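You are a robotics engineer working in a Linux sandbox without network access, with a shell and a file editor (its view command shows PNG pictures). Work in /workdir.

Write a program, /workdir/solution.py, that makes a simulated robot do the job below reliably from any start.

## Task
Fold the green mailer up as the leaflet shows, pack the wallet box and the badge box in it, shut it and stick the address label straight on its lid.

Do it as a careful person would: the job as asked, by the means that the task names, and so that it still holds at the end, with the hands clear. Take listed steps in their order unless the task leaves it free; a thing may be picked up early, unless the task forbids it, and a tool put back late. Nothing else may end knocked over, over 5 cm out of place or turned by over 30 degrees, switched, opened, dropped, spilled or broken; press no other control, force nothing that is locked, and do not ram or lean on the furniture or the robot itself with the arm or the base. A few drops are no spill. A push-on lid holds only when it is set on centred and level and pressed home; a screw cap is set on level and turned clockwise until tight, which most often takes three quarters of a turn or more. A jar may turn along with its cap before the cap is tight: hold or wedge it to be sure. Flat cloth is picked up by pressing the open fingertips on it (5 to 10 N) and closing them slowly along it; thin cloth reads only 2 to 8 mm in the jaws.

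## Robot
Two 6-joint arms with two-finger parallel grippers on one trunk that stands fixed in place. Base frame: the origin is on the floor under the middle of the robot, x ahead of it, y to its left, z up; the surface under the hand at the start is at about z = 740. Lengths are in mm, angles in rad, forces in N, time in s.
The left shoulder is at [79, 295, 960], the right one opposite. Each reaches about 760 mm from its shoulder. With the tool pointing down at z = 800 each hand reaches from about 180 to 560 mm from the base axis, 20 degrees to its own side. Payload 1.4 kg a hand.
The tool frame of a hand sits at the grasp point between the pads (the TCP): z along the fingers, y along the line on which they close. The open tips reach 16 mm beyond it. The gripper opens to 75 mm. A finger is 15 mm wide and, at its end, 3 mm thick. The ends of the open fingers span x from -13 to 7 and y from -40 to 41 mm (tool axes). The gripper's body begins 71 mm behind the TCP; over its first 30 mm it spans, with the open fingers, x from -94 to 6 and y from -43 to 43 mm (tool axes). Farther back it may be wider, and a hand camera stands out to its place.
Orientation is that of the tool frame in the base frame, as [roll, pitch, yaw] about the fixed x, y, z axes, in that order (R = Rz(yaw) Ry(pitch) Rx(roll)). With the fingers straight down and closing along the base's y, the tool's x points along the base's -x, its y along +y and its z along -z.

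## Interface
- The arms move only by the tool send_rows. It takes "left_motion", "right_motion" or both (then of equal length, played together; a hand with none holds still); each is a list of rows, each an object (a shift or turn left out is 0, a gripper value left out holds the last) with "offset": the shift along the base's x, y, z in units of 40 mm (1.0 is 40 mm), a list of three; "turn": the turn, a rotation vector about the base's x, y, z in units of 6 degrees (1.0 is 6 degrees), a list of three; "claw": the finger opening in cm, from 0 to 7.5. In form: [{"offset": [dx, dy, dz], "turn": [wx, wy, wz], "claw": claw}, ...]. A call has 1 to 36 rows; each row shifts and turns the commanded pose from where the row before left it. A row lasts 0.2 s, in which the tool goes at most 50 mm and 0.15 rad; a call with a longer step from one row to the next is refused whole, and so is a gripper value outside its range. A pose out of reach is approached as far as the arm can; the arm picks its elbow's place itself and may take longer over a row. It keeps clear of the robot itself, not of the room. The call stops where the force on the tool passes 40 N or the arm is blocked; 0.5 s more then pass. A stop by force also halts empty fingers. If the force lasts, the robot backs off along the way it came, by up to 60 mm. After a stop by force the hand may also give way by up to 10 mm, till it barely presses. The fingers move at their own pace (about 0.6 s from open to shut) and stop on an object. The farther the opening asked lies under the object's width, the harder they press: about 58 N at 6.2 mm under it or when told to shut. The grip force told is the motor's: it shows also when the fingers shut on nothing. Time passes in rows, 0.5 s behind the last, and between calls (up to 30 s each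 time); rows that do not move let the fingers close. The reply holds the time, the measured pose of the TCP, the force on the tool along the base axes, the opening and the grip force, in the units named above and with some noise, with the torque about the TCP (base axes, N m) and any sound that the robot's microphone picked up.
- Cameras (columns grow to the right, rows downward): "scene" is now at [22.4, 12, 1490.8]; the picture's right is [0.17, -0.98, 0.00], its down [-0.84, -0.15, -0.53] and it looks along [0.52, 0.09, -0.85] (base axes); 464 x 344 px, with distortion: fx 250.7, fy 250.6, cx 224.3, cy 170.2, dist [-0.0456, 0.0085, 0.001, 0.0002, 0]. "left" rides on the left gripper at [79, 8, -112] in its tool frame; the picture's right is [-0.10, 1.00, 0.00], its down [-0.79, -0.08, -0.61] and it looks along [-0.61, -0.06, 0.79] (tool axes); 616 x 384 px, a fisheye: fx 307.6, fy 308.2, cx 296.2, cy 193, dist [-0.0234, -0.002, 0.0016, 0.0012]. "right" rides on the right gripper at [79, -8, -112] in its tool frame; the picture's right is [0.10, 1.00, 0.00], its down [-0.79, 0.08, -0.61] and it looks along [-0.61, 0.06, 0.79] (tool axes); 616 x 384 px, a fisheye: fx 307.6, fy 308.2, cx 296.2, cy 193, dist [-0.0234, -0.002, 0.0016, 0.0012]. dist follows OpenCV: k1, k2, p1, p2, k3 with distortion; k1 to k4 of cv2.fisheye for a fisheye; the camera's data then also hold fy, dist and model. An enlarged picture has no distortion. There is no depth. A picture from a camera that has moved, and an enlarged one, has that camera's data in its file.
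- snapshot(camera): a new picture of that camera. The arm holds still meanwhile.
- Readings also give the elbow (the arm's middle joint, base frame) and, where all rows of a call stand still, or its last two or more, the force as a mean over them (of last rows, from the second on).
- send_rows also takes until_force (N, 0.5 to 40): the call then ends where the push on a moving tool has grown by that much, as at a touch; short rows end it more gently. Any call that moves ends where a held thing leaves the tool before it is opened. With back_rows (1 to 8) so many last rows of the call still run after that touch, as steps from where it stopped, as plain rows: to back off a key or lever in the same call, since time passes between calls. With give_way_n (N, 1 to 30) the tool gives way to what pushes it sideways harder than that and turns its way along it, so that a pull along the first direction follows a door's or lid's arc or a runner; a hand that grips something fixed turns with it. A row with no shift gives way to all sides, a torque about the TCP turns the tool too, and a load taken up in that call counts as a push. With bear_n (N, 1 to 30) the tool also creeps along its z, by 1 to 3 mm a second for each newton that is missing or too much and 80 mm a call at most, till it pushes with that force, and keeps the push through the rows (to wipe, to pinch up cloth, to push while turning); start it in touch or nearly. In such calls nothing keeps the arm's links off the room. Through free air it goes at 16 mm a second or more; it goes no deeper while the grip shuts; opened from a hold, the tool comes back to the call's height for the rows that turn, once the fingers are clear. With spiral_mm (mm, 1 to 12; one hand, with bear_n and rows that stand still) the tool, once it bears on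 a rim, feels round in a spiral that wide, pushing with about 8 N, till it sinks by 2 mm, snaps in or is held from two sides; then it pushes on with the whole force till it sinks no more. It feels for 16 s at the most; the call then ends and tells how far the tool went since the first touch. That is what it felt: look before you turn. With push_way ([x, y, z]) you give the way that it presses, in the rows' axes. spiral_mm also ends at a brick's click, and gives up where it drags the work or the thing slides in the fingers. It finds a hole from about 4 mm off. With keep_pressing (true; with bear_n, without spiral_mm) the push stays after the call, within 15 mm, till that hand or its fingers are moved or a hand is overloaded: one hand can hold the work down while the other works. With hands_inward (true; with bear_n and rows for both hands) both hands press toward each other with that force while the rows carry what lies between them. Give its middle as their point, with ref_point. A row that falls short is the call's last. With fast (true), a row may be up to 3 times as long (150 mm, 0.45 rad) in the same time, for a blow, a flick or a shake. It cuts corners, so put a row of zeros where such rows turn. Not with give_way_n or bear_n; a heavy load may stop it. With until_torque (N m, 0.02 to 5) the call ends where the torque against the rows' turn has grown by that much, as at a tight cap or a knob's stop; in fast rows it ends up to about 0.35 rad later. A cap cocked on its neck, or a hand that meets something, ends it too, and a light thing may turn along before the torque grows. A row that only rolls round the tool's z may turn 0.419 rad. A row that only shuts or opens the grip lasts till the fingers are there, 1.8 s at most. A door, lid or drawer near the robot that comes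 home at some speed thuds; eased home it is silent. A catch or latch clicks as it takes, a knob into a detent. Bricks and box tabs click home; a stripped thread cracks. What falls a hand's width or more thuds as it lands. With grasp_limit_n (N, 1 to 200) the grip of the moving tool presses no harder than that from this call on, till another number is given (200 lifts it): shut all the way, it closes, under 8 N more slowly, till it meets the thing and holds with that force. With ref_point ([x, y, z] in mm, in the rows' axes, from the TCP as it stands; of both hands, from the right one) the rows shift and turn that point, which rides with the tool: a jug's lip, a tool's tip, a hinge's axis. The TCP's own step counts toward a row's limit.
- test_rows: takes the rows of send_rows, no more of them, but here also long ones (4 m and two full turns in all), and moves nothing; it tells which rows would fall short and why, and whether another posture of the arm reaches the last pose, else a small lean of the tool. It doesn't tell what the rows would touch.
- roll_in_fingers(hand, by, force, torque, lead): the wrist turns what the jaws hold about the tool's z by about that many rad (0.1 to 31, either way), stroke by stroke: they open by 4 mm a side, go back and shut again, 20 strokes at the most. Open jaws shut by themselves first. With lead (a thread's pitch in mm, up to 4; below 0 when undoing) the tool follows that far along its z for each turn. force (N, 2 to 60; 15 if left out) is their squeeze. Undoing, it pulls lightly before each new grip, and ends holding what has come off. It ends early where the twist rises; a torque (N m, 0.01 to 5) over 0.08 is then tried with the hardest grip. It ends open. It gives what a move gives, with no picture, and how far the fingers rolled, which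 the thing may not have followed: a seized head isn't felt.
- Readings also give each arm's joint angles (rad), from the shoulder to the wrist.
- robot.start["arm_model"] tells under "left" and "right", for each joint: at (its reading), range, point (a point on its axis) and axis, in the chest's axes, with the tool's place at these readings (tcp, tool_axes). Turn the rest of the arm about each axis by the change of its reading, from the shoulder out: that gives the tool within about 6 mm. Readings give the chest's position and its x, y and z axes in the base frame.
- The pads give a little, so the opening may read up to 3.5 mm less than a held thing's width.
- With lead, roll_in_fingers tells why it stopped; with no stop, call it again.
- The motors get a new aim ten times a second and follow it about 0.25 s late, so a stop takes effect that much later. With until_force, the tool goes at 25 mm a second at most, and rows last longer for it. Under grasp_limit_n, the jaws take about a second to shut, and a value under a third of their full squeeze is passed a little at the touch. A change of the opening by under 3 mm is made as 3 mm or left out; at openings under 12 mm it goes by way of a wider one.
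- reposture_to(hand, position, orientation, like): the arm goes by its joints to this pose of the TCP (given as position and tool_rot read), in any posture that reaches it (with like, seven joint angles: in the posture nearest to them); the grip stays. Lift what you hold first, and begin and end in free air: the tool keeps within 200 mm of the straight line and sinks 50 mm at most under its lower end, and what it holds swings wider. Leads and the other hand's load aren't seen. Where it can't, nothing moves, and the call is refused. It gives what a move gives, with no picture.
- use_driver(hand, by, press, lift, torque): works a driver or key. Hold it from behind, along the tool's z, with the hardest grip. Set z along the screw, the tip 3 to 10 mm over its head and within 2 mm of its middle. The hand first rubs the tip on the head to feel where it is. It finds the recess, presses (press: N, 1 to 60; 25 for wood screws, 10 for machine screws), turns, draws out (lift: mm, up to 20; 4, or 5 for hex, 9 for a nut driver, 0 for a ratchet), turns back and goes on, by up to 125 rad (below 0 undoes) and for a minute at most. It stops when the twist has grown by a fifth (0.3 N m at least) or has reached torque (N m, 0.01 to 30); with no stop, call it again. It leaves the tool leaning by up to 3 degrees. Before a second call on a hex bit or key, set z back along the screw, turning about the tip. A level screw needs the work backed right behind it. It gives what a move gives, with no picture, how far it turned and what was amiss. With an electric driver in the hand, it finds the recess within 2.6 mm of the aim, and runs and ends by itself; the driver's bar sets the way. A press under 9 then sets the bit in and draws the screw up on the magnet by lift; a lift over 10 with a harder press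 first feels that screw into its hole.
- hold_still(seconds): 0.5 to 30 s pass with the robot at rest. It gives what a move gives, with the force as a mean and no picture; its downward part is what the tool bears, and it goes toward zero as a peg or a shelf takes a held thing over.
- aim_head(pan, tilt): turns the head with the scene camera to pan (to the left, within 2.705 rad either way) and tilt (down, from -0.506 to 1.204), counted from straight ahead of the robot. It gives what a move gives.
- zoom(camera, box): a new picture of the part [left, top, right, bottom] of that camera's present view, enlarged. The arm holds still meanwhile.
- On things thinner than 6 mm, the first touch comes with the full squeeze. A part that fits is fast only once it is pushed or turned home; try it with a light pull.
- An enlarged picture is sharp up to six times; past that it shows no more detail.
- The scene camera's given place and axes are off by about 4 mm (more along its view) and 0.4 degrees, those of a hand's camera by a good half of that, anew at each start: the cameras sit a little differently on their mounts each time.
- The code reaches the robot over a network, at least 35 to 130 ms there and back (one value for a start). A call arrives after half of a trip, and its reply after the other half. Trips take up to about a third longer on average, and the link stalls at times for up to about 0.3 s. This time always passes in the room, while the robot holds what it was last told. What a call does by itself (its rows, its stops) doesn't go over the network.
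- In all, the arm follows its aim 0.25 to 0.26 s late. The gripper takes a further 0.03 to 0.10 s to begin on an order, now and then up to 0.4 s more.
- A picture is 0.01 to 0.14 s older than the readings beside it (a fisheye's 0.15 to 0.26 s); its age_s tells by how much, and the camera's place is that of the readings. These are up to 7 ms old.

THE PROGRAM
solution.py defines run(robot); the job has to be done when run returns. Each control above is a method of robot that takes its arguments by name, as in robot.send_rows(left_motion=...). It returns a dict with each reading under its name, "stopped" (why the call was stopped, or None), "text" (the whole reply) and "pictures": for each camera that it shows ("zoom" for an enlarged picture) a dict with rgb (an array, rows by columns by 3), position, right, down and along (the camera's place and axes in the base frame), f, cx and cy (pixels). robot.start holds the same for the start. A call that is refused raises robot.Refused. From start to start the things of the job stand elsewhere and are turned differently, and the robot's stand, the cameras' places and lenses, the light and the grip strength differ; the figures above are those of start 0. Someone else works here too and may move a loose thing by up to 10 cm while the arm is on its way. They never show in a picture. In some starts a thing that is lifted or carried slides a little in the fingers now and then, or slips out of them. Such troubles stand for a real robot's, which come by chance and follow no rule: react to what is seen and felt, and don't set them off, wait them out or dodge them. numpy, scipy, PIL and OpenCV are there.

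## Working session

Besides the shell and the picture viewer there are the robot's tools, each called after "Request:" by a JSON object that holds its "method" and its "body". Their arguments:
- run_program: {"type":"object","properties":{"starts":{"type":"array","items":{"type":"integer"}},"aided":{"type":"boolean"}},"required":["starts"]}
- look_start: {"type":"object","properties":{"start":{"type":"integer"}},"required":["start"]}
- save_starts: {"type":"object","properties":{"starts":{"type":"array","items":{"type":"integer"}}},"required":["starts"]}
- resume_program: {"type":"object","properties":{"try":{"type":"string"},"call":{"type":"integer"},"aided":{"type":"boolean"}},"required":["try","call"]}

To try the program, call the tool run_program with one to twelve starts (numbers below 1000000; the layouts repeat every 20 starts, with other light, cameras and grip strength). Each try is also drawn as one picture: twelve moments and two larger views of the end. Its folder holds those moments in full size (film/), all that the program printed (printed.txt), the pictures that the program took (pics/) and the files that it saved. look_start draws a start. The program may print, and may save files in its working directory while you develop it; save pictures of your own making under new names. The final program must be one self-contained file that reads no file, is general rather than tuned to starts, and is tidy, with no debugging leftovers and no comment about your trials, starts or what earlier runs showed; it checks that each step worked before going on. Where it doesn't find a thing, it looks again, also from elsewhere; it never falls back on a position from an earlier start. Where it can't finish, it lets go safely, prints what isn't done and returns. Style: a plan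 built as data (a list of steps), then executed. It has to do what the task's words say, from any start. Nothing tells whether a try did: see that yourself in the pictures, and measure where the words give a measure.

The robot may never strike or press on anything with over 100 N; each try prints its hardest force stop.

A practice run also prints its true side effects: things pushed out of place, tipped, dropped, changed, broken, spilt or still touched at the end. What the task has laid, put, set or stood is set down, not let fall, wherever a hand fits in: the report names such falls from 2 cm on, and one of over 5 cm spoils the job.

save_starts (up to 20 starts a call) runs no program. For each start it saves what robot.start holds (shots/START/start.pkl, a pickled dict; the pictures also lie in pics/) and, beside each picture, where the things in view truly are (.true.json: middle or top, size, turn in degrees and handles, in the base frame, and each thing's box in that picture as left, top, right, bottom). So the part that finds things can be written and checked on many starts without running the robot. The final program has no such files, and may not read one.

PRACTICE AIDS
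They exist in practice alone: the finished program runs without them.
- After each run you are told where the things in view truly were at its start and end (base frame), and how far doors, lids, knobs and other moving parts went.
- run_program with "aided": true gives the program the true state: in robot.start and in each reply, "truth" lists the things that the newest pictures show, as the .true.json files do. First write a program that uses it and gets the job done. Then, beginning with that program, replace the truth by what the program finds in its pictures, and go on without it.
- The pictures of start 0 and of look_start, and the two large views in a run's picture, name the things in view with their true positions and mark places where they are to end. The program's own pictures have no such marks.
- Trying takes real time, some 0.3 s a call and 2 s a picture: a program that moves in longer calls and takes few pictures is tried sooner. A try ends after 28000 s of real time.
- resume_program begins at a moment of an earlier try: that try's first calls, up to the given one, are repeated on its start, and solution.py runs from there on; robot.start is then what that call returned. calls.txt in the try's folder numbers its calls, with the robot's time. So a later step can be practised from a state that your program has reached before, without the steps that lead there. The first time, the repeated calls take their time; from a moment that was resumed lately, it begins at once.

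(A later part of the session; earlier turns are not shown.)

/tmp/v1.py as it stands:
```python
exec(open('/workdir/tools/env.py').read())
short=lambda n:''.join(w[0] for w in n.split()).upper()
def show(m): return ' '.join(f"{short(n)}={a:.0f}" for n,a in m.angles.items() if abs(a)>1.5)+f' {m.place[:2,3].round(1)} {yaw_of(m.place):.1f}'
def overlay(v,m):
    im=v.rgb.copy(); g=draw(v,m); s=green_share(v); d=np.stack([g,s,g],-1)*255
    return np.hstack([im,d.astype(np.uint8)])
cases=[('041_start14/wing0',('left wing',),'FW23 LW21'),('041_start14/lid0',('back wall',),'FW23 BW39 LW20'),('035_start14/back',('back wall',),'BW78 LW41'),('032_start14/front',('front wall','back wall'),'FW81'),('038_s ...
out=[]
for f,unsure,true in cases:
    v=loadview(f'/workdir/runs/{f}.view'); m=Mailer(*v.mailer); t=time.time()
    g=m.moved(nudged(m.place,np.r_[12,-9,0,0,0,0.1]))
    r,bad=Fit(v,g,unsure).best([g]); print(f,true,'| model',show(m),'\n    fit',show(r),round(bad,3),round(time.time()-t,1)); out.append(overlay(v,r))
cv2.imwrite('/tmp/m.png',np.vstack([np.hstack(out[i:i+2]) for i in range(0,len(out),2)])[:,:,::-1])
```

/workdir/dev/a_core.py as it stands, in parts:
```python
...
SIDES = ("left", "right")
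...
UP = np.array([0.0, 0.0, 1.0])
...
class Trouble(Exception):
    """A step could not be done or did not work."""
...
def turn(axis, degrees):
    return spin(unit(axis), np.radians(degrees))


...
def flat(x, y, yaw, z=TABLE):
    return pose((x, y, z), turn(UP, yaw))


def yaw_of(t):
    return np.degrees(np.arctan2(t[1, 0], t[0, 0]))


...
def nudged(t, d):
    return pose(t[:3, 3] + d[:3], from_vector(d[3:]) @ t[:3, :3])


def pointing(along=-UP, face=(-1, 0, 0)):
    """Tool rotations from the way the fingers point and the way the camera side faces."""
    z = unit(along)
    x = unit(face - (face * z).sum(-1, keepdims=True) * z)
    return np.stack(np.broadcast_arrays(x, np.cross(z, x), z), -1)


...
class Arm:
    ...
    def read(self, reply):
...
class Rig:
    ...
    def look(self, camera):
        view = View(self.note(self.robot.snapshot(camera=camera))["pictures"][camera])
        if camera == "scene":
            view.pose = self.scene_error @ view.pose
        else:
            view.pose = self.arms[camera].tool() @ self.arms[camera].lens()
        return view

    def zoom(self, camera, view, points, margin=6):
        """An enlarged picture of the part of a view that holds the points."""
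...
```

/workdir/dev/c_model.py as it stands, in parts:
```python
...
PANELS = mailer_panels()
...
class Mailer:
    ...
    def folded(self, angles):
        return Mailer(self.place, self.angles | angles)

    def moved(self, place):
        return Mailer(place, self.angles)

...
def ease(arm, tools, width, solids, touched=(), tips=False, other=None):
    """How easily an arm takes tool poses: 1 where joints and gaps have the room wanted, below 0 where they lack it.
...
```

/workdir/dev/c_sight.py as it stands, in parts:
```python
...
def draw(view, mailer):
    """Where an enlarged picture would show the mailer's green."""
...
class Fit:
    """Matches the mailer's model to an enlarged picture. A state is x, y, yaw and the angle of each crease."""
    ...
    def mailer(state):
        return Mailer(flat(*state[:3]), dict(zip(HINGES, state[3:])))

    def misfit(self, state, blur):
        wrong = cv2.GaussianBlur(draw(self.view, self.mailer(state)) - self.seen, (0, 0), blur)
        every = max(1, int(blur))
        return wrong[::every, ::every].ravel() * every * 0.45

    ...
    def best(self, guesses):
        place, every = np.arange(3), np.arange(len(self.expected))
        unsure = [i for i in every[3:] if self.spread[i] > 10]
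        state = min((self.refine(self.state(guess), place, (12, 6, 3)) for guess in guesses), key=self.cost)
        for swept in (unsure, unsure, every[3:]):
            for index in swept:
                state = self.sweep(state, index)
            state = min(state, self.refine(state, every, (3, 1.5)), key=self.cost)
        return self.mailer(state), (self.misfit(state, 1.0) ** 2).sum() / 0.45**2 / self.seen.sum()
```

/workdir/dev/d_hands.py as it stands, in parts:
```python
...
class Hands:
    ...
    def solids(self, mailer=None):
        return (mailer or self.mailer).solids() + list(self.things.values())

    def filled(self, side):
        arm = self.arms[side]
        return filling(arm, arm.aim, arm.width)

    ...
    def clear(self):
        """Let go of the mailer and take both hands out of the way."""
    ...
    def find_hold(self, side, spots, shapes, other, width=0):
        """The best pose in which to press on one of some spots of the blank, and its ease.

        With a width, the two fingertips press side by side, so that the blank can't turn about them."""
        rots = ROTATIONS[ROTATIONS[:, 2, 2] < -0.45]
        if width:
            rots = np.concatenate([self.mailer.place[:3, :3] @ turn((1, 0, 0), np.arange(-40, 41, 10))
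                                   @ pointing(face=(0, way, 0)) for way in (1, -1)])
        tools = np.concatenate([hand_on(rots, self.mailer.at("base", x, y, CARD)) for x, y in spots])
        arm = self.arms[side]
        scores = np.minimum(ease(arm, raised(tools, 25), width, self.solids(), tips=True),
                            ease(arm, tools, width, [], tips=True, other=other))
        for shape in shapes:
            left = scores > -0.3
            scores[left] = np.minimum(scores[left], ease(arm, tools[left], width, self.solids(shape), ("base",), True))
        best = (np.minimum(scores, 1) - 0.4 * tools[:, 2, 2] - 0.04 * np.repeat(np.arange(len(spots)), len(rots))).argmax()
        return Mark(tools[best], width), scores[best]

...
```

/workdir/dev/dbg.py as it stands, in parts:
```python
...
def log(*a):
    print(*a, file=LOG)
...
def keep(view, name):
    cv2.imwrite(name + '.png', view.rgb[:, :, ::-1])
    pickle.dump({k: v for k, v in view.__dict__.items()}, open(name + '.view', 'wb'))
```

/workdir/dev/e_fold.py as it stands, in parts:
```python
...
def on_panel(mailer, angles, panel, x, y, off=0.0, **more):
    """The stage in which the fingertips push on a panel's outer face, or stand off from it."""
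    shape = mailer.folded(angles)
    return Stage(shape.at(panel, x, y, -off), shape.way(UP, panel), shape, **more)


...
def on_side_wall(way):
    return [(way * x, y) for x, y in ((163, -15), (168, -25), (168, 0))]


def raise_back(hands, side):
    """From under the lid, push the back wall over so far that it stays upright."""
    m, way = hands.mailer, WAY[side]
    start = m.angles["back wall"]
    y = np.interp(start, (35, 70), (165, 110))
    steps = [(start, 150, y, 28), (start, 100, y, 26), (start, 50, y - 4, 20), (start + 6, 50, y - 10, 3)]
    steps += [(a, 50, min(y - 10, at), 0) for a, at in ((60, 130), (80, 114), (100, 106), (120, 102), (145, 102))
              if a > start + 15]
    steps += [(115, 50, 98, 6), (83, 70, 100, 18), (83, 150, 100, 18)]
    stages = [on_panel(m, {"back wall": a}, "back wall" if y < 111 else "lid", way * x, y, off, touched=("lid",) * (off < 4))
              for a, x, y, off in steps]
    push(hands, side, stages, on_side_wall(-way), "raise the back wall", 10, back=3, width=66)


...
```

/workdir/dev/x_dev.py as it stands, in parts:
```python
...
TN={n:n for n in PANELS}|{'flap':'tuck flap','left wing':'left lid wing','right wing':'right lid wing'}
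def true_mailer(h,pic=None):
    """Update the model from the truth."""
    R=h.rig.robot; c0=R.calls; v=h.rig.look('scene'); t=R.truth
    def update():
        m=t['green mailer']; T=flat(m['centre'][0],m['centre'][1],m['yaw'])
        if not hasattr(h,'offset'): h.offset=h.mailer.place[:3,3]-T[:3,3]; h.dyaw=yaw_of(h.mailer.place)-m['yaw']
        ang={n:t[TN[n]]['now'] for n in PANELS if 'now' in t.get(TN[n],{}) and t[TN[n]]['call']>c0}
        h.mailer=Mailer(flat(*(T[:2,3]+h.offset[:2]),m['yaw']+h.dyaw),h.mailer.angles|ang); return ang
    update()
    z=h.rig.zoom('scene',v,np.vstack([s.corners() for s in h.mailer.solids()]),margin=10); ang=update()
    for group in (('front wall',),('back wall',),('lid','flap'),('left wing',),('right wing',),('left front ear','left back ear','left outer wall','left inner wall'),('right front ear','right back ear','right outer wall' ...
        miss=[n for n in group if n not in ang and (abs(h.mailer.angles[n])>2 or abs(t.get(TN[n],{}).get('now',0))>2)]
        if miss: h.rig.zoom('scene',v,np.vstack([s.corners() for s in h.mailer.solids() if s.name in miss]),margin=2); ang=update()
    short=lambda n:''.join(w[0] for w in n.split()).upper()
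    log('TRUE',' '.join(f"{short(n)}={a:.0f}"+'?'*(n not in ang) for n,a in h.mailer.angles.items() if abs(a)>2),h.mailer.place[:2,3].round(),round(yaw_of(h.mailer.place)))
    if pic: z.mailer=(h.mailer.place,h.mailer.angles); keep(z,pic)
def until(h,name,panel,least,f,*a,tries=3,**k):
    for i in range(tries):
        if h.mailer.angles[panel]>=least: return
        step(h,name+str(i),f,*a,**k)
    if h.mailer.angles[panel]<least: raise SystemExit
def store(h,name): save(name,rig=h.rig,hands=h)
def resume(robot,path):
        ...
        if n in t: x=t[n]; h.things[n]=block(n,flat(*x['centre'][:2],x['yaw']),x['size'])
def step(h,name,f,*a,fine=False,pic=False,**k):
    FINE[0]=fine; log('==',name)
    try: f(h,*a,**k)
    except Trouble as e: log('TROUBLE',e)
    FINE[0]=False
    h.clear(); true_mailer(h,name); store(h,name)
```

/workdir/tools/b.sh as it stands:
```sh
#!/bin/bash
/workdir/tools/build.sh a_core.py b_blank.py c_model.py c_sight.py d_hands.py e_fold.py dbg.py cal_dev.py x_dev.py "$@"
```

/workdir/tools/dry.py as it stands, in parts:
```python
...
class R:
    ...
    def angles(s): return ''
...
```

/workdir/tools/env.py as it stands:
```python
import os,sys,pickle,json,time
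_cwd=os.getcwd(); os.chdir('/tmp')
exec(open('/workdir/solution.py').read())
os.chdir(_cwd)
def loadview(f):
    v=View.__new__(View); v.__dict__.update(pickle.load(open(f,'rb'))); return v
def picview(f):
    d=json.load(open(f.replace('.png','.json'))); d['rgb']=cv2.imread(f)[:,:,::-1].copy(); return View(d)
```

View /tmp/m.png

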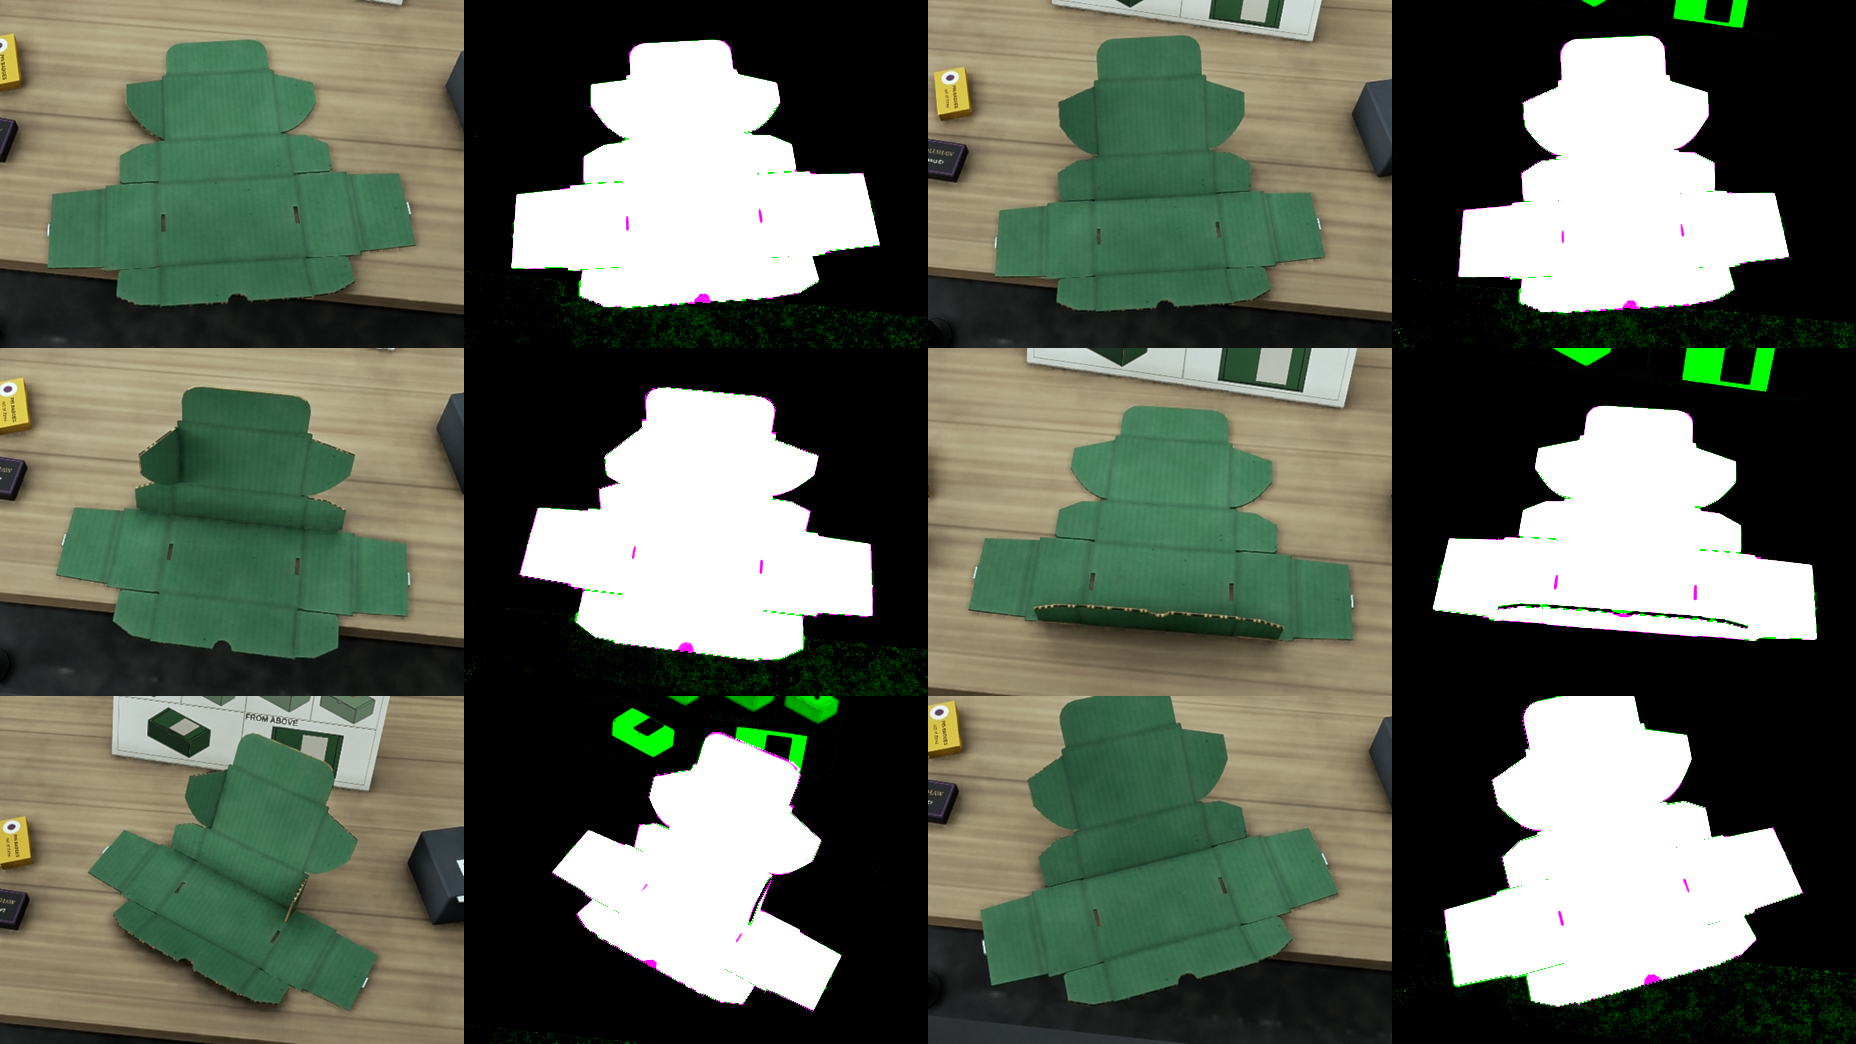

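```bash
cd /workdir && grep saved runs/041_start14/log.txt && cat dev/b_blank.py && cat tools/dry.py tools/l.sh
```

```text
saved drag0 at call 64
saved fc0 at call 77
saved wing0 at call 90
saved lid0 at call 103
saved back0 at call 125
saved drag1 at call 138
saved front0 at call 160
saved front1 at call 184


# ---------------------------------------------------------------- the flat blank

# The mailer's frame lies on the table under the middle of its base: x to the right, y toward the lid.
HALF_OUTLINE = [(10.5, -110.3), (80.3, -110.3), (80.3, -108.5), (102.5, -107), (127.3, -92.7), (127.3, -58),
                (124, -54.5), (124, -52.7), (143, -52.7), (143, -48.7), (206, -45.7), (206, 45.7), (143, 48.7),
                (143, 52.7), (124, 52.7), (124, 54.5), (127.3, 58), (127.3, 92.7), (102.5, 106.7), (80.3, 108.3),
                (80.3, 110.3), (72.5, 113), (85, 116), (97, 124), (110, 138), (121.7, 155), (121.7, 185.3),
                (72.5, 202.7), (72.5, 210), (67.5, 210), (67.5, 242), (66, 249.7), (61.6, 256.1), (55.2, 260.5),
                (47.5, 262)]
OUTLINE = np.array(HALF_OUTLINE + [(-x, y) for x, y in HALF_OUTLINE[::-1]] + [(-7.4, -102.9), (0, -99.8), (7.4, -102.9)])
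CARD = 3.0


def rim(outline, step=4.0, z=CARD):
    """Points along an anticlockwise outline, and the outward direction at each."""
    points, outward = [], []
    for a, b in zip(outline, np.roll(outline, -1, 0)):
        length = np.linalg.norm(b - a)
        if length > 6:
            for t in np.linspace(2, length - 2, int(length / step)) / length:
                points.append([*(a + t * (b - a)), z])
                outward.append([(b - a)[1] / length, (a - b)[0] / length, 0])
    return np.array(points), np.array(outward)


def card_and_table(view):
    """Soft masks of green card and of bare table."""
    image = view.colours()
    green = np.nan_to_num(greenness(image), nan=0.03)
    masks = green > 0.05, (green < 0.015) & (np.nan_to_num(image.sum(-1)) > 150)
    return [cv2.GaussianBlur(m.astype(np.float32), (0, 0), 1.5) for m in masks]


def spot_blank(view):
    """The rough pose of the flat blank, by sliding and turning its shape over the green on the table."""
    cell = 4.0
    xs, ys = np.arange(-100, 1000, cell), np.arange(-750, 750, cell)
    green = greenness(view.from_above(pose((0, 0, TABLE)), xs, ys))
    votes = np.where(green > 0.05, 1.0, np.where(green < 0.0, -0.7, 0.0)).astype(np.float32)
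    best = (0.0, None)
    for yaw in range(-180, 180, 3):
        shape = np.zeros((151, 151), np.uint8)
        corners = OUTLINE @ flat(0, 0, yaw)[:2, :2].T / cell + 75
        cv2.fillPoly(shape, [np.round(corners).astype(np.int32)], 1)
        stamp = shape - 0.7 * (cv2.dilate(shape, np.ones((7, 7))) - shape)
        _, score, _, (col, row) = cv2.minMaxLoc(cv2.matchTemplate(votes, stamp.astype(np.float32), cv2.TM_CCORR))
        if score / shape.sum() > best[0]:
            best = (score / shape.sum(), flat(xs[col + 75], ys[row + 75], yaw))
    return best[1] if best[0] > 0.55 else None


def across(view, camera, points, outward):
    """Where rim points fall in a picture, and the outward direction across the rim there."""
    at = view.project(points, camera)
    along = view.project(points + np.cross((0, 0, 1), outward), camera) - at
    normal = np.column_stack([along[:, 1], -along[:, 0]]) / (np.linalg.norm(along, axis=1)[:, None] + 1e-9)
    return at, normal * np.sign(((view.project(points + outward, camera) - at) * normal).sum(1))[:, None]


def sight_blank(view, blank, slop):
    """The camera's pose in the flat blank's frame and its covariance, from the blank's outline.

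    slop is how far (degrees) the camera may point from where the view has it."""
    points, outward = rim(OUTLINE)
    card, table = card_and_table(view)
    image = view.colours()
    shade = np.ascontiguousarray(image[..., 1] - image[..., 0])
    guess = inv(blank) @ view.pose

    def agreement(camera):
        inner = sample(card, view.project((points - 5 * outward)[None, ::3], camera))
        return np.nansum(inner * sample(table, view.project((points + 5 * outward)[None, ::3], camera)))

    turns = np.radians(np.arange(-slop, slop + 0.1, 1.0))
    camera = max((guess @ pose(rot=from_vector((a, b, c))) for a in turns for b in turns for c in turns[::2]),
                 key=agreement)
    trust = np.diag([0.003] * 3 + [100] * 3)
    for reach in (14, 10, 7, 5, 3, 3, 3):
        at, normal = across(view, camera, points, outward)
        offsets = np.arange(-reach - 3, reach + 3.01, 0.25)
        lines = at[:, None] + offsets[None, :, None] * normal[:, None]
        profile = sample(shade, lines)
        fall = np.nan_to_num(profile[:, 8:-16] - profile[:, 16:-8])
        fall *= (sample(card, lines)[:, :-24] > 0.6) & (sample(table, lines)[:, 24:] > 0.6)
        peak = fall.argmax(1)
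        found = (fall.max(1) > 6) & (peak > 0) & (peak < fall.shape[1] - 1)
        seen = offsets[12:-12][peak]
        probes = np.diag([0.1] * 3 + [0.0005] * 3)
        jac = np.column_stack([((view.project(points, nudged(camera, d)) - at) * normal).sum(1) / d.max()
                               for d in probes])
        step = np.zeros(6)
        for _ in range(8):
            weights = found / (1 + ((seen - jac @ step) / (reach / 5)) ** 2)
            information = jac.T @ (jac * weights[:, None]) + trust
            step = np.linalg.solve(information, jac.T @ (weights * seen) - trust @ gap(guess, camera))
        camera = nudged(camera, step)
    agreeing = found & (np.abs(seen - jac @ step) < 1.2)
    if agreeing.sum() < 70 or agreeing.sum() < 0.7 * found.sum():
        return None
    return camera, np.linalg.inv(information) * 1.5


def level(t):
    """The pose on the table that is nearest to t."""
    return flat(t[0, 3], t[1, 3], yaw_of(t))


class Calibration:
    """Finds the arms' joint errors, the cameras' mounts and the blank's pose from sightings of the blank."""

    WOBBLE = np.radians([0.1, 0.1, 0.05, 0.18, 0.13, 0.18])

    def __init__(self, rig, blank):
        self.rig, self.blank, self.sightings = rig, blank, []
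        self.first_seen = np.r_[blank[:2, 3], yaw_of(blank), TABLE]

    def add(self, side, view):
        arm = self.rig.arms[side]
        first = sum(s[0] is arm for s in self.sightings) < 2
        sighting = sight_blank(view, self.blank, 8 if first else 3)
        if sighting is not None:
            self.sightings.append((arm, arm.q.copy(), arm.slack.copy(), *sighting))
            self.solve()
        return sighting is not None

    def solve(self):
        arms = list(self.rig.arms.values())
        size = len(Arm.USUAL)
        usual = np.r_[Arm.USUAL, Arm.USUAL, self.first_seen]
        spread = np.r_[Arm.SPREAD, Arm.SPREAD, 4, 4, 0.3, 0.2]
        x = usual.copy()

        def camera(x, arm, q, slack):
            errors = x[size * arms.index(arm):][:size]
            return inv(flat(*x[-4:])) @ arm.true_tool(q, slack, errors) @ arm.lens(errors)

        for _ in range(3):
            information, pull = np.diag(spread ** -2.0), (usual - x) / spread**2
            for arm, q, slack, seen, covariance in self.sightings:
                now, jac = camera(x, arm, q, slack), np.zeros((6, len(x)))
                own = size * arms.index(arm)
                for i in [*range(own, own + size), -4, -3, -2, -1]:
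                    probe = np.eye(len(x))[i] * spread[i] * 0.01
                    jac[:, i] = gap(now, camera(x + probe, arm, q, slack)) / probe[i]
                wobble = jac[:, own:own + 6] * self.WOBBLE
                weight = np.linalg.inv(covariance + wobble @ wobble.T + np.diag([0.2] * 3 + [1e-6] * 3))
                information += jac.T @ weight @ jac
                pull += jac.T @ weight @ gap(now, seen)
            x += np.linalg.solve(information, pull)
        self.blank = flat(*x[-4:])
        for i, arm in enumerate(arms):
            arm.errors = x[size * i:][:size]
            arm.restart()
# dry run of the planners, no robot: python3 tools/dry.py 'code'
exec(open('/workdir/tools/env.py').read())
st=pickle.load(open(f'/workdir/shots/14/start.pkl','rb'))
class R:
    start=st; calls=0
    def angles(s): return ''
rig=Rig(R())
def fake(paths,step=30,**o):
    for s,p in paths.items():
        a=rig.arms[s]
        for m in p:
            m=m if isinstance(m,Mark) else Mark(m); a.aim=m.tool; a.wanted=np.array(m.force,float)
            if m.claw is not None: a.width=a.claw=max(m.claw,0)
rig.move=fake; rig.wait=lambda s:None
Arm.tool=lambda a:a.aim
Arm.learn_friction=lambda a:None
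NEEDS=[]
def crease(*a): pass
def need_(): pass
Rig.settle=lambda *a,**k:None
def need(score,what): NEEDS.append((what,round(float(score),2)))
def H(x,y,yaw=-90,**ang):
    h=Hands(rig,Mailer(flat(x,y,yaw),{k.replace('_',' '):v for k,v in ang.items()}))
    for s,a in rig.arms.items(): a.aim=h.home(s); a.width=0; a.wanted=np.zeros(3)
    return h
def why(side,tool,width,solids,touched=(),other=None):
    a=rig.arms[side]; q,room=a.solve(tool); p=balls(a,tool,width); out=[(room/0.2,'J%d'%(np.minimum(q-a.limits[:,0],a.limits[:,1]-q).argmin()+1))]
    for so in [TOP,*ROBOT,*solids]:
        c=WANTED>1.5; c[:FINGERS]&=so.name not in touched; c[-2:]&=so.name!='robot'
        g=np.where(c,(so.distance(p)-RADII)/(20 if so.name=='robot' else WANTED+1e-9),9); out.append((g.min(),f'{so.name}#{g.argmin()-FINGERS}'))
    if other is not None: out.append((((cdist(other[:,:3],p[COARSE])-other[:,3:]-RADII[COARSE]).min()-8)/16,'other'))
    z=tool[:3,2]
    return f'lean{np.degrees(np.arccos(-z[2])):.0f} az{np.degrees(np.arctan2(-z[0],z[1])):.0f} '+' '.join(f'{n}:{v:.2f}' for v,n in sorted(out)[:2])
VERB=[False]
_lay=Hands.lay_out
def lay(h,side,stages,other=None):
    t,s=_lay(h,side,stages,other)
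    if VERB[0]:
        for i,(tool,g) in enumerate(zip(t,stages)): print('  ',i,why(side,tool,0,h.solids(g.mailer),g.touched,other),'fit',g.fit and g.fit(tool[None,:3,:3]).round(2))
    return t,s
Hands.lay_out=lay
_fh=Hands.find_hold
def fh(h,side,spots,shapes,other,width=0):
    T_,s=_fh(h,side,spots,shapes,other,width); t=T_.tool
    if VERB[0]: print('   hold',round(s,2),carry(inv(h.mailer.place)@t,TIP).round(),why(side,t,width,sum([h.solids(x) for x in shapes],[]),('base',),other))
    return T_,s
Hands.find_hold=fh
def T(f,h,*a,**k):
    NEEDS.clear(); t=time.time(); f(h,*a,**k)
    for s,b in rig.arms.items(): b.aim=h.home(s); b.width=0; b.wanted=np.zeros(3)
    return min(n[1] for n in NEEDS)
exec(sys.argv[1])
#!/bin/bash
# compact view of the newest run's log
d=$(ls -d /workdir/runs/* | tail -${N:-1} | head -1); echo $d
sed -e 's/  */ /g' -e 's/\[ /[/g' -e 's/\.0\b//g' $d/log.txt | grep -v "${V:-zzzz}" | cut -c1-${W:-200}; tail -${T:-4} $d/printed.txt | cut -c1-200
```

```bash
cd /workdir && python3 - <<'EOF'
import re
p='dev/d_hands.py'; s=open(p).read()
s=s.replace('''    def filled(self, side):''','''    def look(self, unsure=()):
        """See where the mailer lies and how it is folded; the creases named may be far from where they are thought."""
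        expected = self.mailer
        shapes = [expected] + [expected.folded({name: angle}) for name in unsure for angle in (0, 45, 90)]
        corners = np.vstack([solid.corners() for shape in shapes for solid in shape.solids()])
        shifts = [(0, 0, 0)]
        for margin in (8, 35):
            close = self.rig.zoom("scene", self.rig.scene, corners, margin)
            guesses = [expected.moved(nudged(expected.place, np.array([x, y, 0, 0, 0, yaw]))) for x, y, yaw in shifts]
            self.mailer, misfit = Fit(close, expected, unsure).best(guesses)
            if misfit < 0.03:
                return close
            shifts = [(x, y, yaw) for x in (-60, 0, 60) for y in (-60, 0, 60) for yaw in (-0.3, 0, 0.3)]
        raise Trouble("the mailer can't be made out")

    def filled(self, side):''')
open(p,'w').write(s)
p='dev/c_sight.py'; s=open(p).read()
s=s.replace('''        return self.mailer(state), (self.misfit(state, 1.0) ** 2).sum() / 0.45**2 / self.seen.sum()''','''        drawn = draw(self.view, self.mailer(state))
        wrong = cv2.GaussianBlur(drawn - self.seen, (0, 0), 1.5) * cv2.dilate(drawn, np.ones((13, 13)))
        return self.mailer(state), (wrong**2).sum() / (drawn.sum() + 1)''')
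open(p,'w').write(s)
p='dev/x_dev.py'; s=open(p).read()
a=s.index('def true_mailer'); b=s.index('def until')
s=s[:a]+'''short=lambda n:''.join(w[0] for w in n.split()).upper()
def seen(h,pic=None,unsure=()):
    R=h.rig.robot; c0=R.calls; t0=time.process_time()
    if not hasattr(h.rig,'scene'): h.rig.scene=h.rig.look('scene')
    z=h.look(unsure); t=R.truth
    tr={n:t[TN[n]]['now'] for n in PANELS if 'now' in t.get(TN[n],{}) and t[TN[n]]['call']>c0}
    m=t.get('green mailer',{})
    log('SEEN',' '.join(f"{short(n)}={a:.0f}"+(f"({tr[n]:.0f})" if n in tr and abs(tr[n]-a)>3 else '' if n in tr else '?') for n,a in h.mailer.angles.items() if abs(a)>4 or abs(tr.get(n,0))>4),h.mailer.place[:2,3].round(),round(yaw_of(h.mailer.place)),m.get('centre'),m.get('yaw'),f'{time.process_time()-t0:.0f}s')
    if pic: z.mailer=(h.mailer.place,h.mailer.angles); keep(z,pic)
'''+s[b:]
s=s.replace("def step(h,name,f,*a,fine=False,pic=False,**k):","def step(h,name,f,*a,fine=False,unsure=(),**k):")
s=s.replace("h.clear(); true_mailer(h,name); store(h,name)","h.clear(); seen(h,name,unsure); store(h,name)")
s=s.replace("step(h,name+str(i),f,*a,**k)","step(h,name+str(i),f,*a,unsure=(panel,)+also,**k)").replace("tries=3,**k):","tries=3,also=(),**k):")
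open(p,'w').write(s)
EOF
cat > dev/e22.py <<'EOF'
def run(robot):
  try:
    h=resume(robot,'041_start14/lid0')
    seen(h,'start',('back wall',))
    until(h,'back','back wall',70,raise_back,'left',fine=True,tries=2)
    step(h,'drag1',drag,flat(440,25,-90))
    until(h,'front','front wall',70,raise_front,'left',fine=True,tries=2)
    for s in SIDES:
        for e in ('front','back'): until(h,s[0]+e[0],f'{s} {e} ear',70,fold_ear,s,e,tries=2,also=(e+' wall',))
  except SystemExit: log('gave up')
EOF
tools/b.sh e22.py; python3 /tmp/v1.py | grep fit
```

```text
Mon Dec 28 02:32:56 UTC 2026
    fit FW=22 LBE=-3 LW=21 RFE=3 RBE=-2 [373.8  27.1] -80.9 0.003 3.2
    fit FW=21 BW=39 LIW=3 LW=20 RFE=3 [374.   27.1] -81.2 0.003 3.1
    fit BW=76 L=3 F=2 LFE=4 LBE=-2 LW=42 RFE=3 [367.3  22.5] -91.6 0.004 3.5
    fit FW=81 LBE=-3 LOW=-2 RBE=-3 [440.3  27.1] -89.6 0.004 3.5
    fit FW=19 BW=64 L=-4 F=-3 LBE=-3 LW=39 RBE=85 [479.   22.7] -115.8 0.01 3.8
    fit FW=22 BW=39 LBE=3 LOW=-2 LWT=3 LW=22 RFE=3 [343.9  26.4] -69.2 0.003 3.5
```

Request:
{"method": "resume_program", "body": {"try": "041_start14", "call": 103, "aided": true}}

```text
start 14: the program ran to its end; ended at 343 s after 40 calls; force stops 0; side effects: none; picture: runs/042_start14/film.png
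truly, at the start (base frame, mm): green mailer middle [406.0, 57.0, 741.0], turned -88.0 degrees; wallet box middle [450.0, 349.0, 749.0], turned -94.0 degrees; green mailer inside top [410.0, 58.0, 743.0], turned -88.0 degrees; badge box middle [563.0, 351.0, 748.0], turned -160.0 degrees; address label middle [511.0, -311.0, 815.0], turned -75.0 degrees; green mailer right front ear middle [331.0, -48.0, 741.0], turned to -0.0 degrees (shut 90.0, open 0.0); green mailer front wall middle [326.0, 54.0, 741.0], turned to 0.0 degrees (shut 90.0, open 0.0); green mailer right outer wall middle [410.0, -56.0, 741.0], turned to -0.0 degrees (shut 90.0, open 0.0); green mailer right wall top middle [412.0, -88.0, 741.0], turned to -0.0 degrees (shut 90.0, open 0.0); green mailer right inner wall middle [413.0, -120.0, 741.0], turned to -0.0 degrees (shut 90.0, open 0.0); green mailer right back ear middle [490.0, -42.0, 741.0], turned to 0.0 degrees (shut 90.0, open 0.0); green mailer left front ear middle [323.0, 157.0, 741.0], turned to -0.0 degrees (shut 90.0, open 0.0); green mailer back wall middle [487.0, 60.0, 741.0], turned to -0.0 degrees (shut 90.0, open 0.0); green mailer left outer wall middle [402.0, 170.0, 741.0], turned to -0.0 degrees (shut 90.0, open 0.0); green mailer left wall top middle [401.0, 203.0, 741.0], turned to -0.0 degrees (shut 90.0, open 0.0); green mailer right lid wing middle [570.0, -30.0, 741.0], turned to 0.0 degrees (shut 90.0, open 0.0)
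truly, at the end (base frame, mm): green mailer middle [319.0, 23.0, 742.0], turned -64.0 degrees; wallet box middle [450.0, 349.0, 749.0], turned -94.0 degrees; green mailer inside top [323.0, 25.0, 743.0], turned -64.0 degrees; badge box middle [563.0, 351.0, 748.0], turned -160.0 degrees; address label middle [511.0, -311.0, 815.0], turned -75.0 degrees; green mailer left lid wing middle [355.0, 142.0, 846.0], turned to 23.0 degrees (shut 90.0, open 0.0); green mailer left inner wall middle [242.0, 183.0, 742.0], turned to -0.0 degrees (shut 90.0, open 0.0); green mailer left back ear middle [331.0, 142.0, 767.0], turned to 0.1 degrees (shut 90.0, open 0.0); label feeder middle [550.0, -301.0, 777.0], turned -75.0 degrees; green mailer left wall top middle [256.0, 155.0, 742.0], turned to 0.1 degrees (shut 90.0, open 0.0); green mailer tuck flap middle [427.0, 75.0, 913.0], turned to 0.1 degrees (shut 90.0, open 0.0); green mailer right inner wall middle [397.0, -137.0, 742.0], turned to 0.1 degrees (shut 90.0, open 0.0); green mailer left outer wall middle [270.0, 125.0, 742.0], turned to 0.4 degrees (shut 90.0, open 0.0); green mailer right front ear middle [294.0, -103.0, 753.0], turned to 0.4 degrees (shut 90.0, open 0.0); green mailer right wall top middle [383.0, -108.0, 742.0], turned to 0.8 degrees (shut 90.0, open 0.0); green mailer lid middle [402.0, 63.0, 843.0], turned to 1.1 degrees (shut 90.0, open 0.0)
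truly, parts that move: green mailer right front ear turns from 90 (shut) to 0 (open) degrees: -0 at the start, -0 to 0.4 on the way, 0.4 at the end; green mailer front wall turns from 90 (shut) to 0 (open) degrees: 0 at the start, 0 to 47.2 on the way, 23.9 at the end; green mailer right outer wall turns from 90 (shut) to 0 (open) degrees: -0 at the start, -0.3 to 2.6 on the way, -0.3 at the end; green mailer right wall top turns from 90 (shut) to 0 (open) degrees: -0 at the start, -0 to 0.8 on the way, 0.8 at the end; green mailer right inner wall turns from 90 (shut) to 0 (open) degrees: -0 at the start, -0.4 to 0.1 on the way, 0.1 at the end; green mailer right back ear turns from 90 (shut) to 0 (open) degrees: 0 at the start, -1 to 0 on the way, -1 at the end; green mailer left front ear turns from 90 (shut) to 0 (open) degrees: -0 at the start, -0 to -0 on the way, 0 at the end; green mailer back wall turns from 90 (shut) to 0 (open) degrees: -0 at the start, -0 to 121.2 on the way, 67.7 at the end
```

```bash
cd /workdir && tools/l.sh
```

```text
/workdir/runs/042_start14
SEEN FW=22? BW=39? LW=21 [374. 27.] -81 [374, 30, 741] -81 3s
== back0
 need raise the back wall 0.19 cpu 4.1
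106 trave r 173,-5,23 m-5,5,7 f0,0,0 w66 BW=39 FW=23 L=0 M=[374,30,741]-81 t0
109 push l -98,149,44 m-2,7,0 f0,0,0 w0 LLW=20 M=[374,30,742]-81
110 push l -46,145,52 m-4,4,-6 f0,0,0 w0 
111 push l -48,125,63 m-2,3,0 f-3,-3,2 w0 BW=44
112 push l -50,94,70 m0,3,-4 f0,-1,0 w0 BW=62 ROW=0
113 push l -50,71,62 m0,-2,0 f1,-1,0 w0 BW=77 M=[374,30,745]-81 RBE=-0 RFE=0 ROW=2 t3
114 push l -51,59,53 m1,-10,3 f2,-3,0 w0 BW=83 L=-1 M=[371,30,744]-80 t2
115 push l -52,53,46 m2,-21,2 f-1,-4,-1 w0 L=-2 M=[368,30,743]-79 ROW=1 t1
116 push l -51,47,37 m1,-34,-2 f1,-5,-2 w0 BW=85 L=-3 M=[364,29,741]-78 t0
118 push l -51,55,44 m1,-11,5 f-1,-1,1 w0 BW=73 L=-1 M=[363,29,745]-77 RIW=-0 ROW=2 RWT=0 t3
119 push l -71,83,40 m1,-1,7 f-1,0,1 w0 BW=53 LLW=22 M=[363,29,742]-77 ROW=0 t1
120 push l -148,83,46 m-2,-1,1 f-1,0,0 w0 LLW=23 t0
122 clear r 164,-18,28 m5,0,0 f0,0,1 w66 BW=44 FW=23 M=[362,29,742]-77 RLW=-1
SEEN FW=21? BW=41? LW=21 [362. 26.] -78 [362, 29, 742] -77 3s
saved back0 at call 124
== back1
 need raise the back wall 0.21 cpu 8.5
126 press r 170,-9,-2 m-2,9,7 f0,1,-22 w66 
128 push l -96,146,45 m-4,5,0 f-1,0,1 w0 LLW=23
129 push l -48,140,54 m-2,4,-6 f0,-1,0 w0 RLW=-1
130 push l -45,128,61 m-5,-5,3 f0,0,0 w0 
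131 push l -48,93,63 m-2,3,4 f-1,-1,1 w0 BW=63 M=[362,29,745]-77 RBE=-0 ROW=2 t3
132 push l -49,71,59 m-1,-2,3 f0,-1,0 w0 BW=76 M=[362,29,743]-77 RBE=-1 ROW=1 t1
133 push l -49,62,58 m-1,-13,-2 f1,-3,-1 w0 BW=84 L=-1 M=[362,29,741]-77 t0
134 push l -49,57,59 m-1,-26,-11 f3,-4,-3 w0 BW=88 L=-4
135 push l -43,28,52 m-7,-16,-18 f2,-2,-4 w0 BW=119 L=-2
137 push l -50,41,51 m0,2,-2 f0,0,0 w0 BW=120 L=1 M=[362,29,742]-77
138 push l -68,81,49 m-2,1,-2 f-1,0,0 w0 RLW=-39
139 push l -149,82,49 m-1,1,-2 f0,0,0 w0 
141 clear r 168,-21,25 m1,3,3 f0,0,1 w66 BW=67 FW=23 L=1 M=[319,23,742]-64 RLW=-20 RWT=0
SEEN FW=22? BW=62? L=7(1) LBE=4(0) LW=25 RW=-5? [318. 20.] -65 [319, 23, 742] -64 3s
saved back1 at call 143
gave up
```

View /workdir/runs/042_start14/film.png

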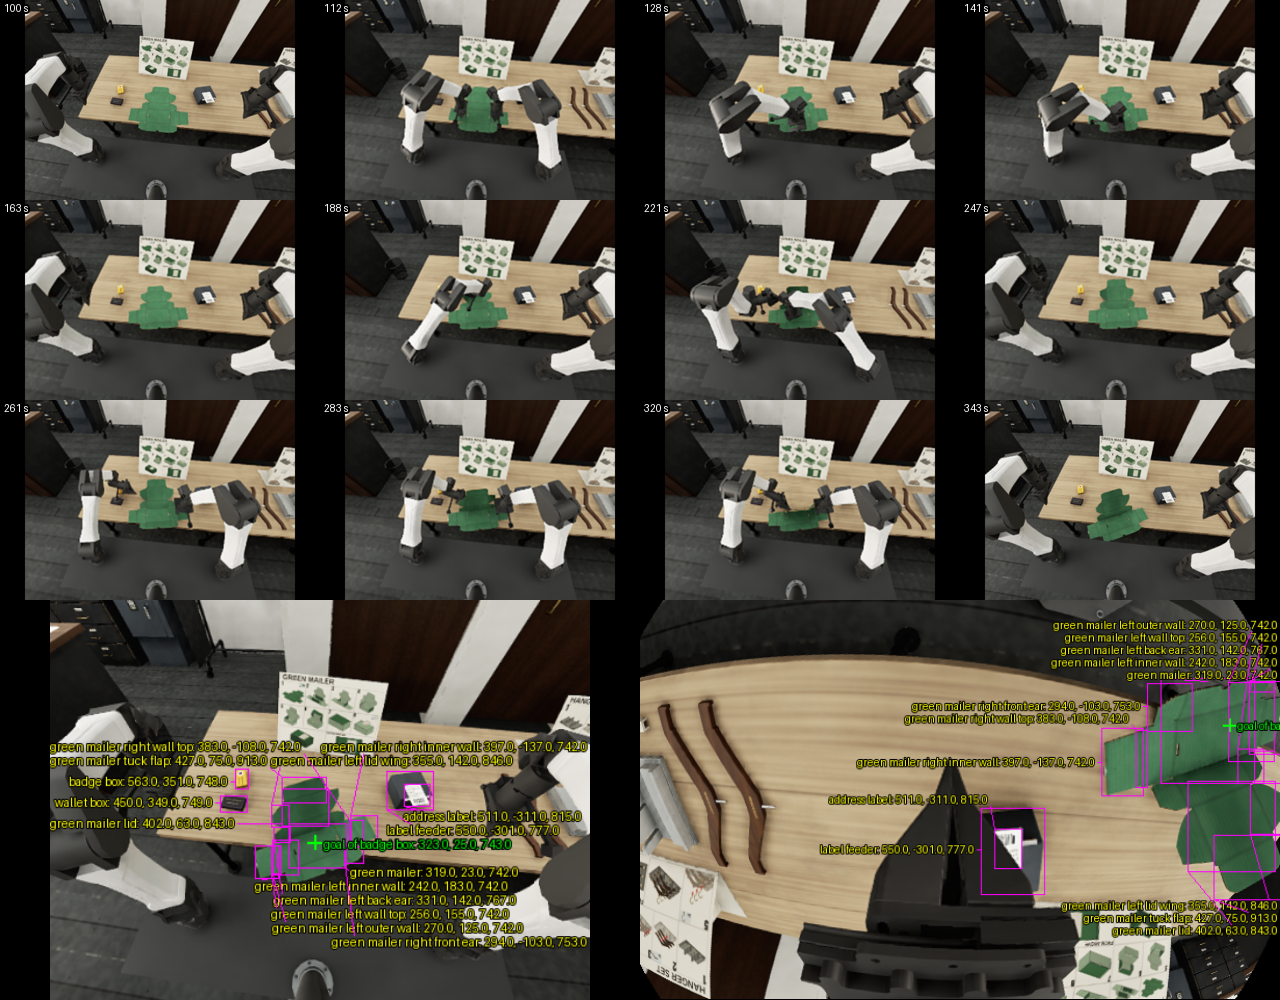

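```bash
cd /workdir && python3 - <<'EOF'
p='dev/d_hands.py'; s=open(p).read()
s=s.replace('''            rots = np.concatenate([self.mailer.place[:3, :3] @ turn((1, 0, 0), np.arange(-40, 41, 10))
                                   @ pointing(face=(0, way, 0)) for way in (1, -1)])''','''            rots = np.concatenate([self.mailer.place[:3, :3] @ turn(UP, yaw) @ turn((0, 1, 0), np.arange(-50, 51, 10))
                                   @ pointing() for yaw in (0, -20, 20, 180, 160, 200)])''')
s=s.replace("scores[left] = np.minimum(scores[left], ease(arm, tools[left], width, self.solids(shape), (\"base\",), True))\n        best = (np.minimum(scores, 1) - 0.4","scores[left] = np.minimum(scores[left], ease(arm, tools[left], width, self.solids(shape), (\"base\",), True))\n        best = (np.minimum(scores, 1.3) - 0.4")
open(p,'w').write(s)
p='dev/e_fold.py'; s=open(p).read()
s=s.replace("for x, y in ((163, -15), (168, -25), (168, 0))]","for x, y in ((165, 0), (175, 0), (187, 0))]")
a=s.index('    steps = [(start, 150, y, 28)'); b=s.index('    stages = [on_panel(m, {"back wall": a}')
s=s[:a]+'''    steps = [(start, 150, y, 28), (start, 100, y, 26), (start, 50, y - 4, 20), (start + 6, 40, y - 10, 3)]
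    steps += [(a, 30, min(y - 10, at), 0) for a, at in ((60, 130), (80, 114), (100, 106), (120, 102), (145, 102))
              if a > start + 15]
    steps += [(115, 30, 98, 6), (83, 60, 100, 18), (83, 150, 100, 18)]
'''+s[b:]
open(p,'w').write(s)
EOF
tools/b.sh e22.py; python3 tools/dry.py '
VERB[0]=True
print(T(raise_back,H(374,27,-81,back_wall=39,front_wall=22,left_wing=21),"left"))
VERB[0]=False
for x in (300,330,365):
  print(x,[T(raise_back,H(x,y,yaw,back_wall=39,front_wall=22,left_wing=21),"left") for y in (25,70) for yaw in (-90,-80,-70)])
'
```

```text
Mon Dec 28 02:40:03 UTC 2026
   0 lean60 az-173 J5:2.45 table#8:2.46 fit None
   1 lean60 az-173 J5:2.47 left wing#0:2.55 fit None
   2 lean60 az173 left wing#-1:0.81 J4:0.84 fit None
   3 lean80 az174 table#8:0.16 left wing#-10:0.48 fit None
   4 lean70 az167 left wing#-6:0.69 lid#0:1.33 fit None
   5 lean60 az159 left wing#-29:1.43 J4:1.57 fit None
   6 lean60 az159 table#8:1.67 left wing#-29:1.98 fit None
   7 lean50 az168 left wing#-29:2.05 back wall#-29:2.08 fit None
   8 lean50 az168 table#8:1.94 back wall#-29:2.23 fit None
   9 lean50 az168 lid#-29:2.54 left wing#-29:2.55 fit None
   10 lean50 az168 left wing#15:1.66 table#8:2.99 fit None
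   11 lean50 az168 J4:2.21 table#8:2.99 fit None
   hold 1.49 [165.  -0.   5.] lean20 az9 right inner wall#-44:1.49 right inner wall#-44:1.49
0.16
300 [0.02, 0.31, 0.74, 0.02, 0.31, 0.63]
330 [0.02, 0.31, 0.74, 0.02, 0.31, 0.43]
365 [0.02, 0.25, 0.74, 0.02, -0.24, 0.27]
```

```bash
cd /workdir && python3 - <<'EOF'
p='dev/e_fold.py'; s=open(p).read()
s=s.replace("(start, 50, y - 4, 20), (start + 6, 40, y - 10, 3)]","(start, 60, y - 4, 20), (start + 6, 55, y - 10, 3)]")
s=s.replace("steps += [(a, 30, min(y - 10, at), 0) for a, at in ((60, 130), (80, 114), (100, 106), (120, 102), (145, 102))\n              if a > start + 15]",
"steps += [(a, x, min(y - 10, at), 0) for a, x, at in\n              ((60, 48, 130), (80, 40, 114), (100, 35, 106), (120, 35, 102), (145, 35, 102)) if a > start + 15]")
s=s.replace("steps += [(115, 30, 98, 6)","steps += [(115, 35, 98, 6)")
open(p,'w').write(s)
EOF
tools/b.sh e22.py; python3 tools/dry.py '
print(T(raise_back,H(374,27,-81,back_wall=39,front_wall=22,left_wing=21),"left"))
for x in (300,330,365):
  print(x,[T(raise_back,H(x,y,yaw,back_wall=39,front_wall=22,left_wing=21),"left") for y in (25,70) for yaw in (-90,-80,-70)])
'
```

```text
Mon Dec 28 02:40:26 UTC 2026
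0.56
300 [0.32, 0.72, 1.07, 0.13, 0.72, 0.9]
330 [0.13, 0.72, 1.07, 0.13, 0.44, 0.7]
365 [0.08, 0.61, 0.82, -0.12, 0.44, 0.56]
```

Request:
{"method": "resume_program", "body": {"try": "041_start14", "call": 103, "aided": true}}

```text
start 14: the program ran to its end; ended at 351 s after 40 calls; force stops 0; side effects: none; picture: runs/043_start14/film.png
truly, at the start (base frame, mm): green mailer middle [406.0, 57.0, 741.0], turned -88.0 degrees; wallet box middle [450.0, 349.0, 749.0], turned -94.0 degrees; green mailer inside top [410.0, 58.0, 743.0], turned -88.0 degrees; badge box middle [563.0, 351.0, 748.0], turned -160.0 degrees; address label middle [511.0, -311.0, 815.0], turned -75.0 degrees; green mailer right front ear middle [331.0, -48.0, 741.0], turned to -0.0 degrees (shut 90.0, open 0.0); green mailer front wall middle [326.0, 54.0, 741.0], turned to 0.0 degrees (shut 90.0, open 0.0); green mailer right outer wall middle [410.0, -56.0, 741.0], turned to -0.0 degrees (shut 90.0, open 0.0); green mailer right wall top middle [412.0, -88.0, 741.0], turned to -0.0 degrees (shut 90.0, open 0.0); green mailer right inner wall middle [413.0, -120.0, 741.0], turned to -0.0 degrees (shut 90.0, open 0.0); green mailer right back ear middle [490.0, -42.0, 741.0], turned to 0.0 degrees (shut 90.0, open 0.0); green mailer left front ear middle [323.0, 157.0, 741.0], turned to -0.0 degrees (shut 90.0, open 0.0); green mailer back wall middle [487.0, 60.0, 741.0], turned to -0.0 degrees (shut 90.0, open 0.0); green mailer left outer wall middle [402.0, 170.0, 741.0], turned to -0.0 degrees (shut 90.0, open 0.0); green mailer left wall top middle [401.0, 203.0, 741.0], turned to -0.0 degrees (shut 90.0, open 0.0); green mailer right lid wing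 middle [570.0, -30.0, 741.0], turned to 0.0 degrees (shut 90.0, open 0.0)
truly, at the end (base frame, mm): green mailer middle [324.0, 10.0, 742.0], turned -64.0 degrees; wallet box middle [450.0, 349.0, 749.0], turned -94.0 degrees; green mailer inside top [327.0, 12.0, 743.0], turned -64.0 degrees; badge box middle [563.0, 351.0, 748.0], turned -160.0 degrees; address label middle [511.0, -311.0, 815.0], turned -75.0 degrees; green mailer left lid wing middle [399.0, 150.0, 818.0], turned to 23.1 degrees (shut 90.0, open 0.0); green mailer left inner wall middle [245.0, 170.0, 742.0], turned to 0.0 degrees (shut 90.0, open 0.0); label feeder middle [550.0, -301.0, 777.0], turned -75.0 degrees; green mailer left back ear middle [343.0, 134.0, 760.0], turned to 1.2 degrees (shut 90.0, open 0.0); green mailer left wall top middle [259.0, 141.0, 742.0], turned to 0.2 degrees (shut 90.0, open 0.0); green mailer right inner wall middle [402.0, -149.0, 741.0], turned to 0.2 degrees (shut 90.0, open 0.0); green mailer right front ear middle [300.0, -116.0, 753.0], turned to 0.0 degrees (shut 90.0, open 0.0); green mailer right wall top middle [388.0, -121.0, 742.0], turned to -0.2 degrees (shut 90.0, open 0.0); green mailer left outer wall middle [273.0, 112.0, 742.0], turned to -0.1 degrees (shut 90.0, open 0.0); green mailer tuck flap middle [496.0, 95.0, 861.0], turned to 0.1 degrees (shut 90.0, open 0.0); green mailer right outer wall middle [374.0, -91.0, 742.0], turned to 0.1 degrees (shut 90.0, open 0.0)
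truly, parts that move: green mailer right front ear turns from 90 (shut) to 0 (open) degrees: -0 at the start, -0 to -0 on the way, 0 at the end; green mailer front wall turns from 90 (shut) to 0 (open) degrees: 0 at the start, 0 to 23.9 on the way, 23.9 at the end; green mailer right outer wall turns from 90 (shut) to 0 (open) degrees: -0 at the start, -0 to 3 on the way, 0.1 at the end; green mailer right wall top turns from 90 (shut) to 0 (open) degrees: -0 at the start, -0.5 to 7.1 on the way, -0.2 at the end; green mailer right inner wall turns from 90 (shut) to 0 (open) degrees: -0 at the start, -0 to 6.4 on the way, 0.2 at the end; green mailer right back ear turns from 90 (shut) to 0 (open) degrees: 0 at the start, -1.1 to 0.5 on the way, 0.3 at the end; green mailer left front ear turns from 90 (shut) to 0 (open) degrees: -0 at the start, -0 to -0 on the way, 0 at the end; green mailer back wall turns from 90 (shut) to 0 (open) degrees: -0 at the start, -0 to 68 on the way, 39.8 at the end
```

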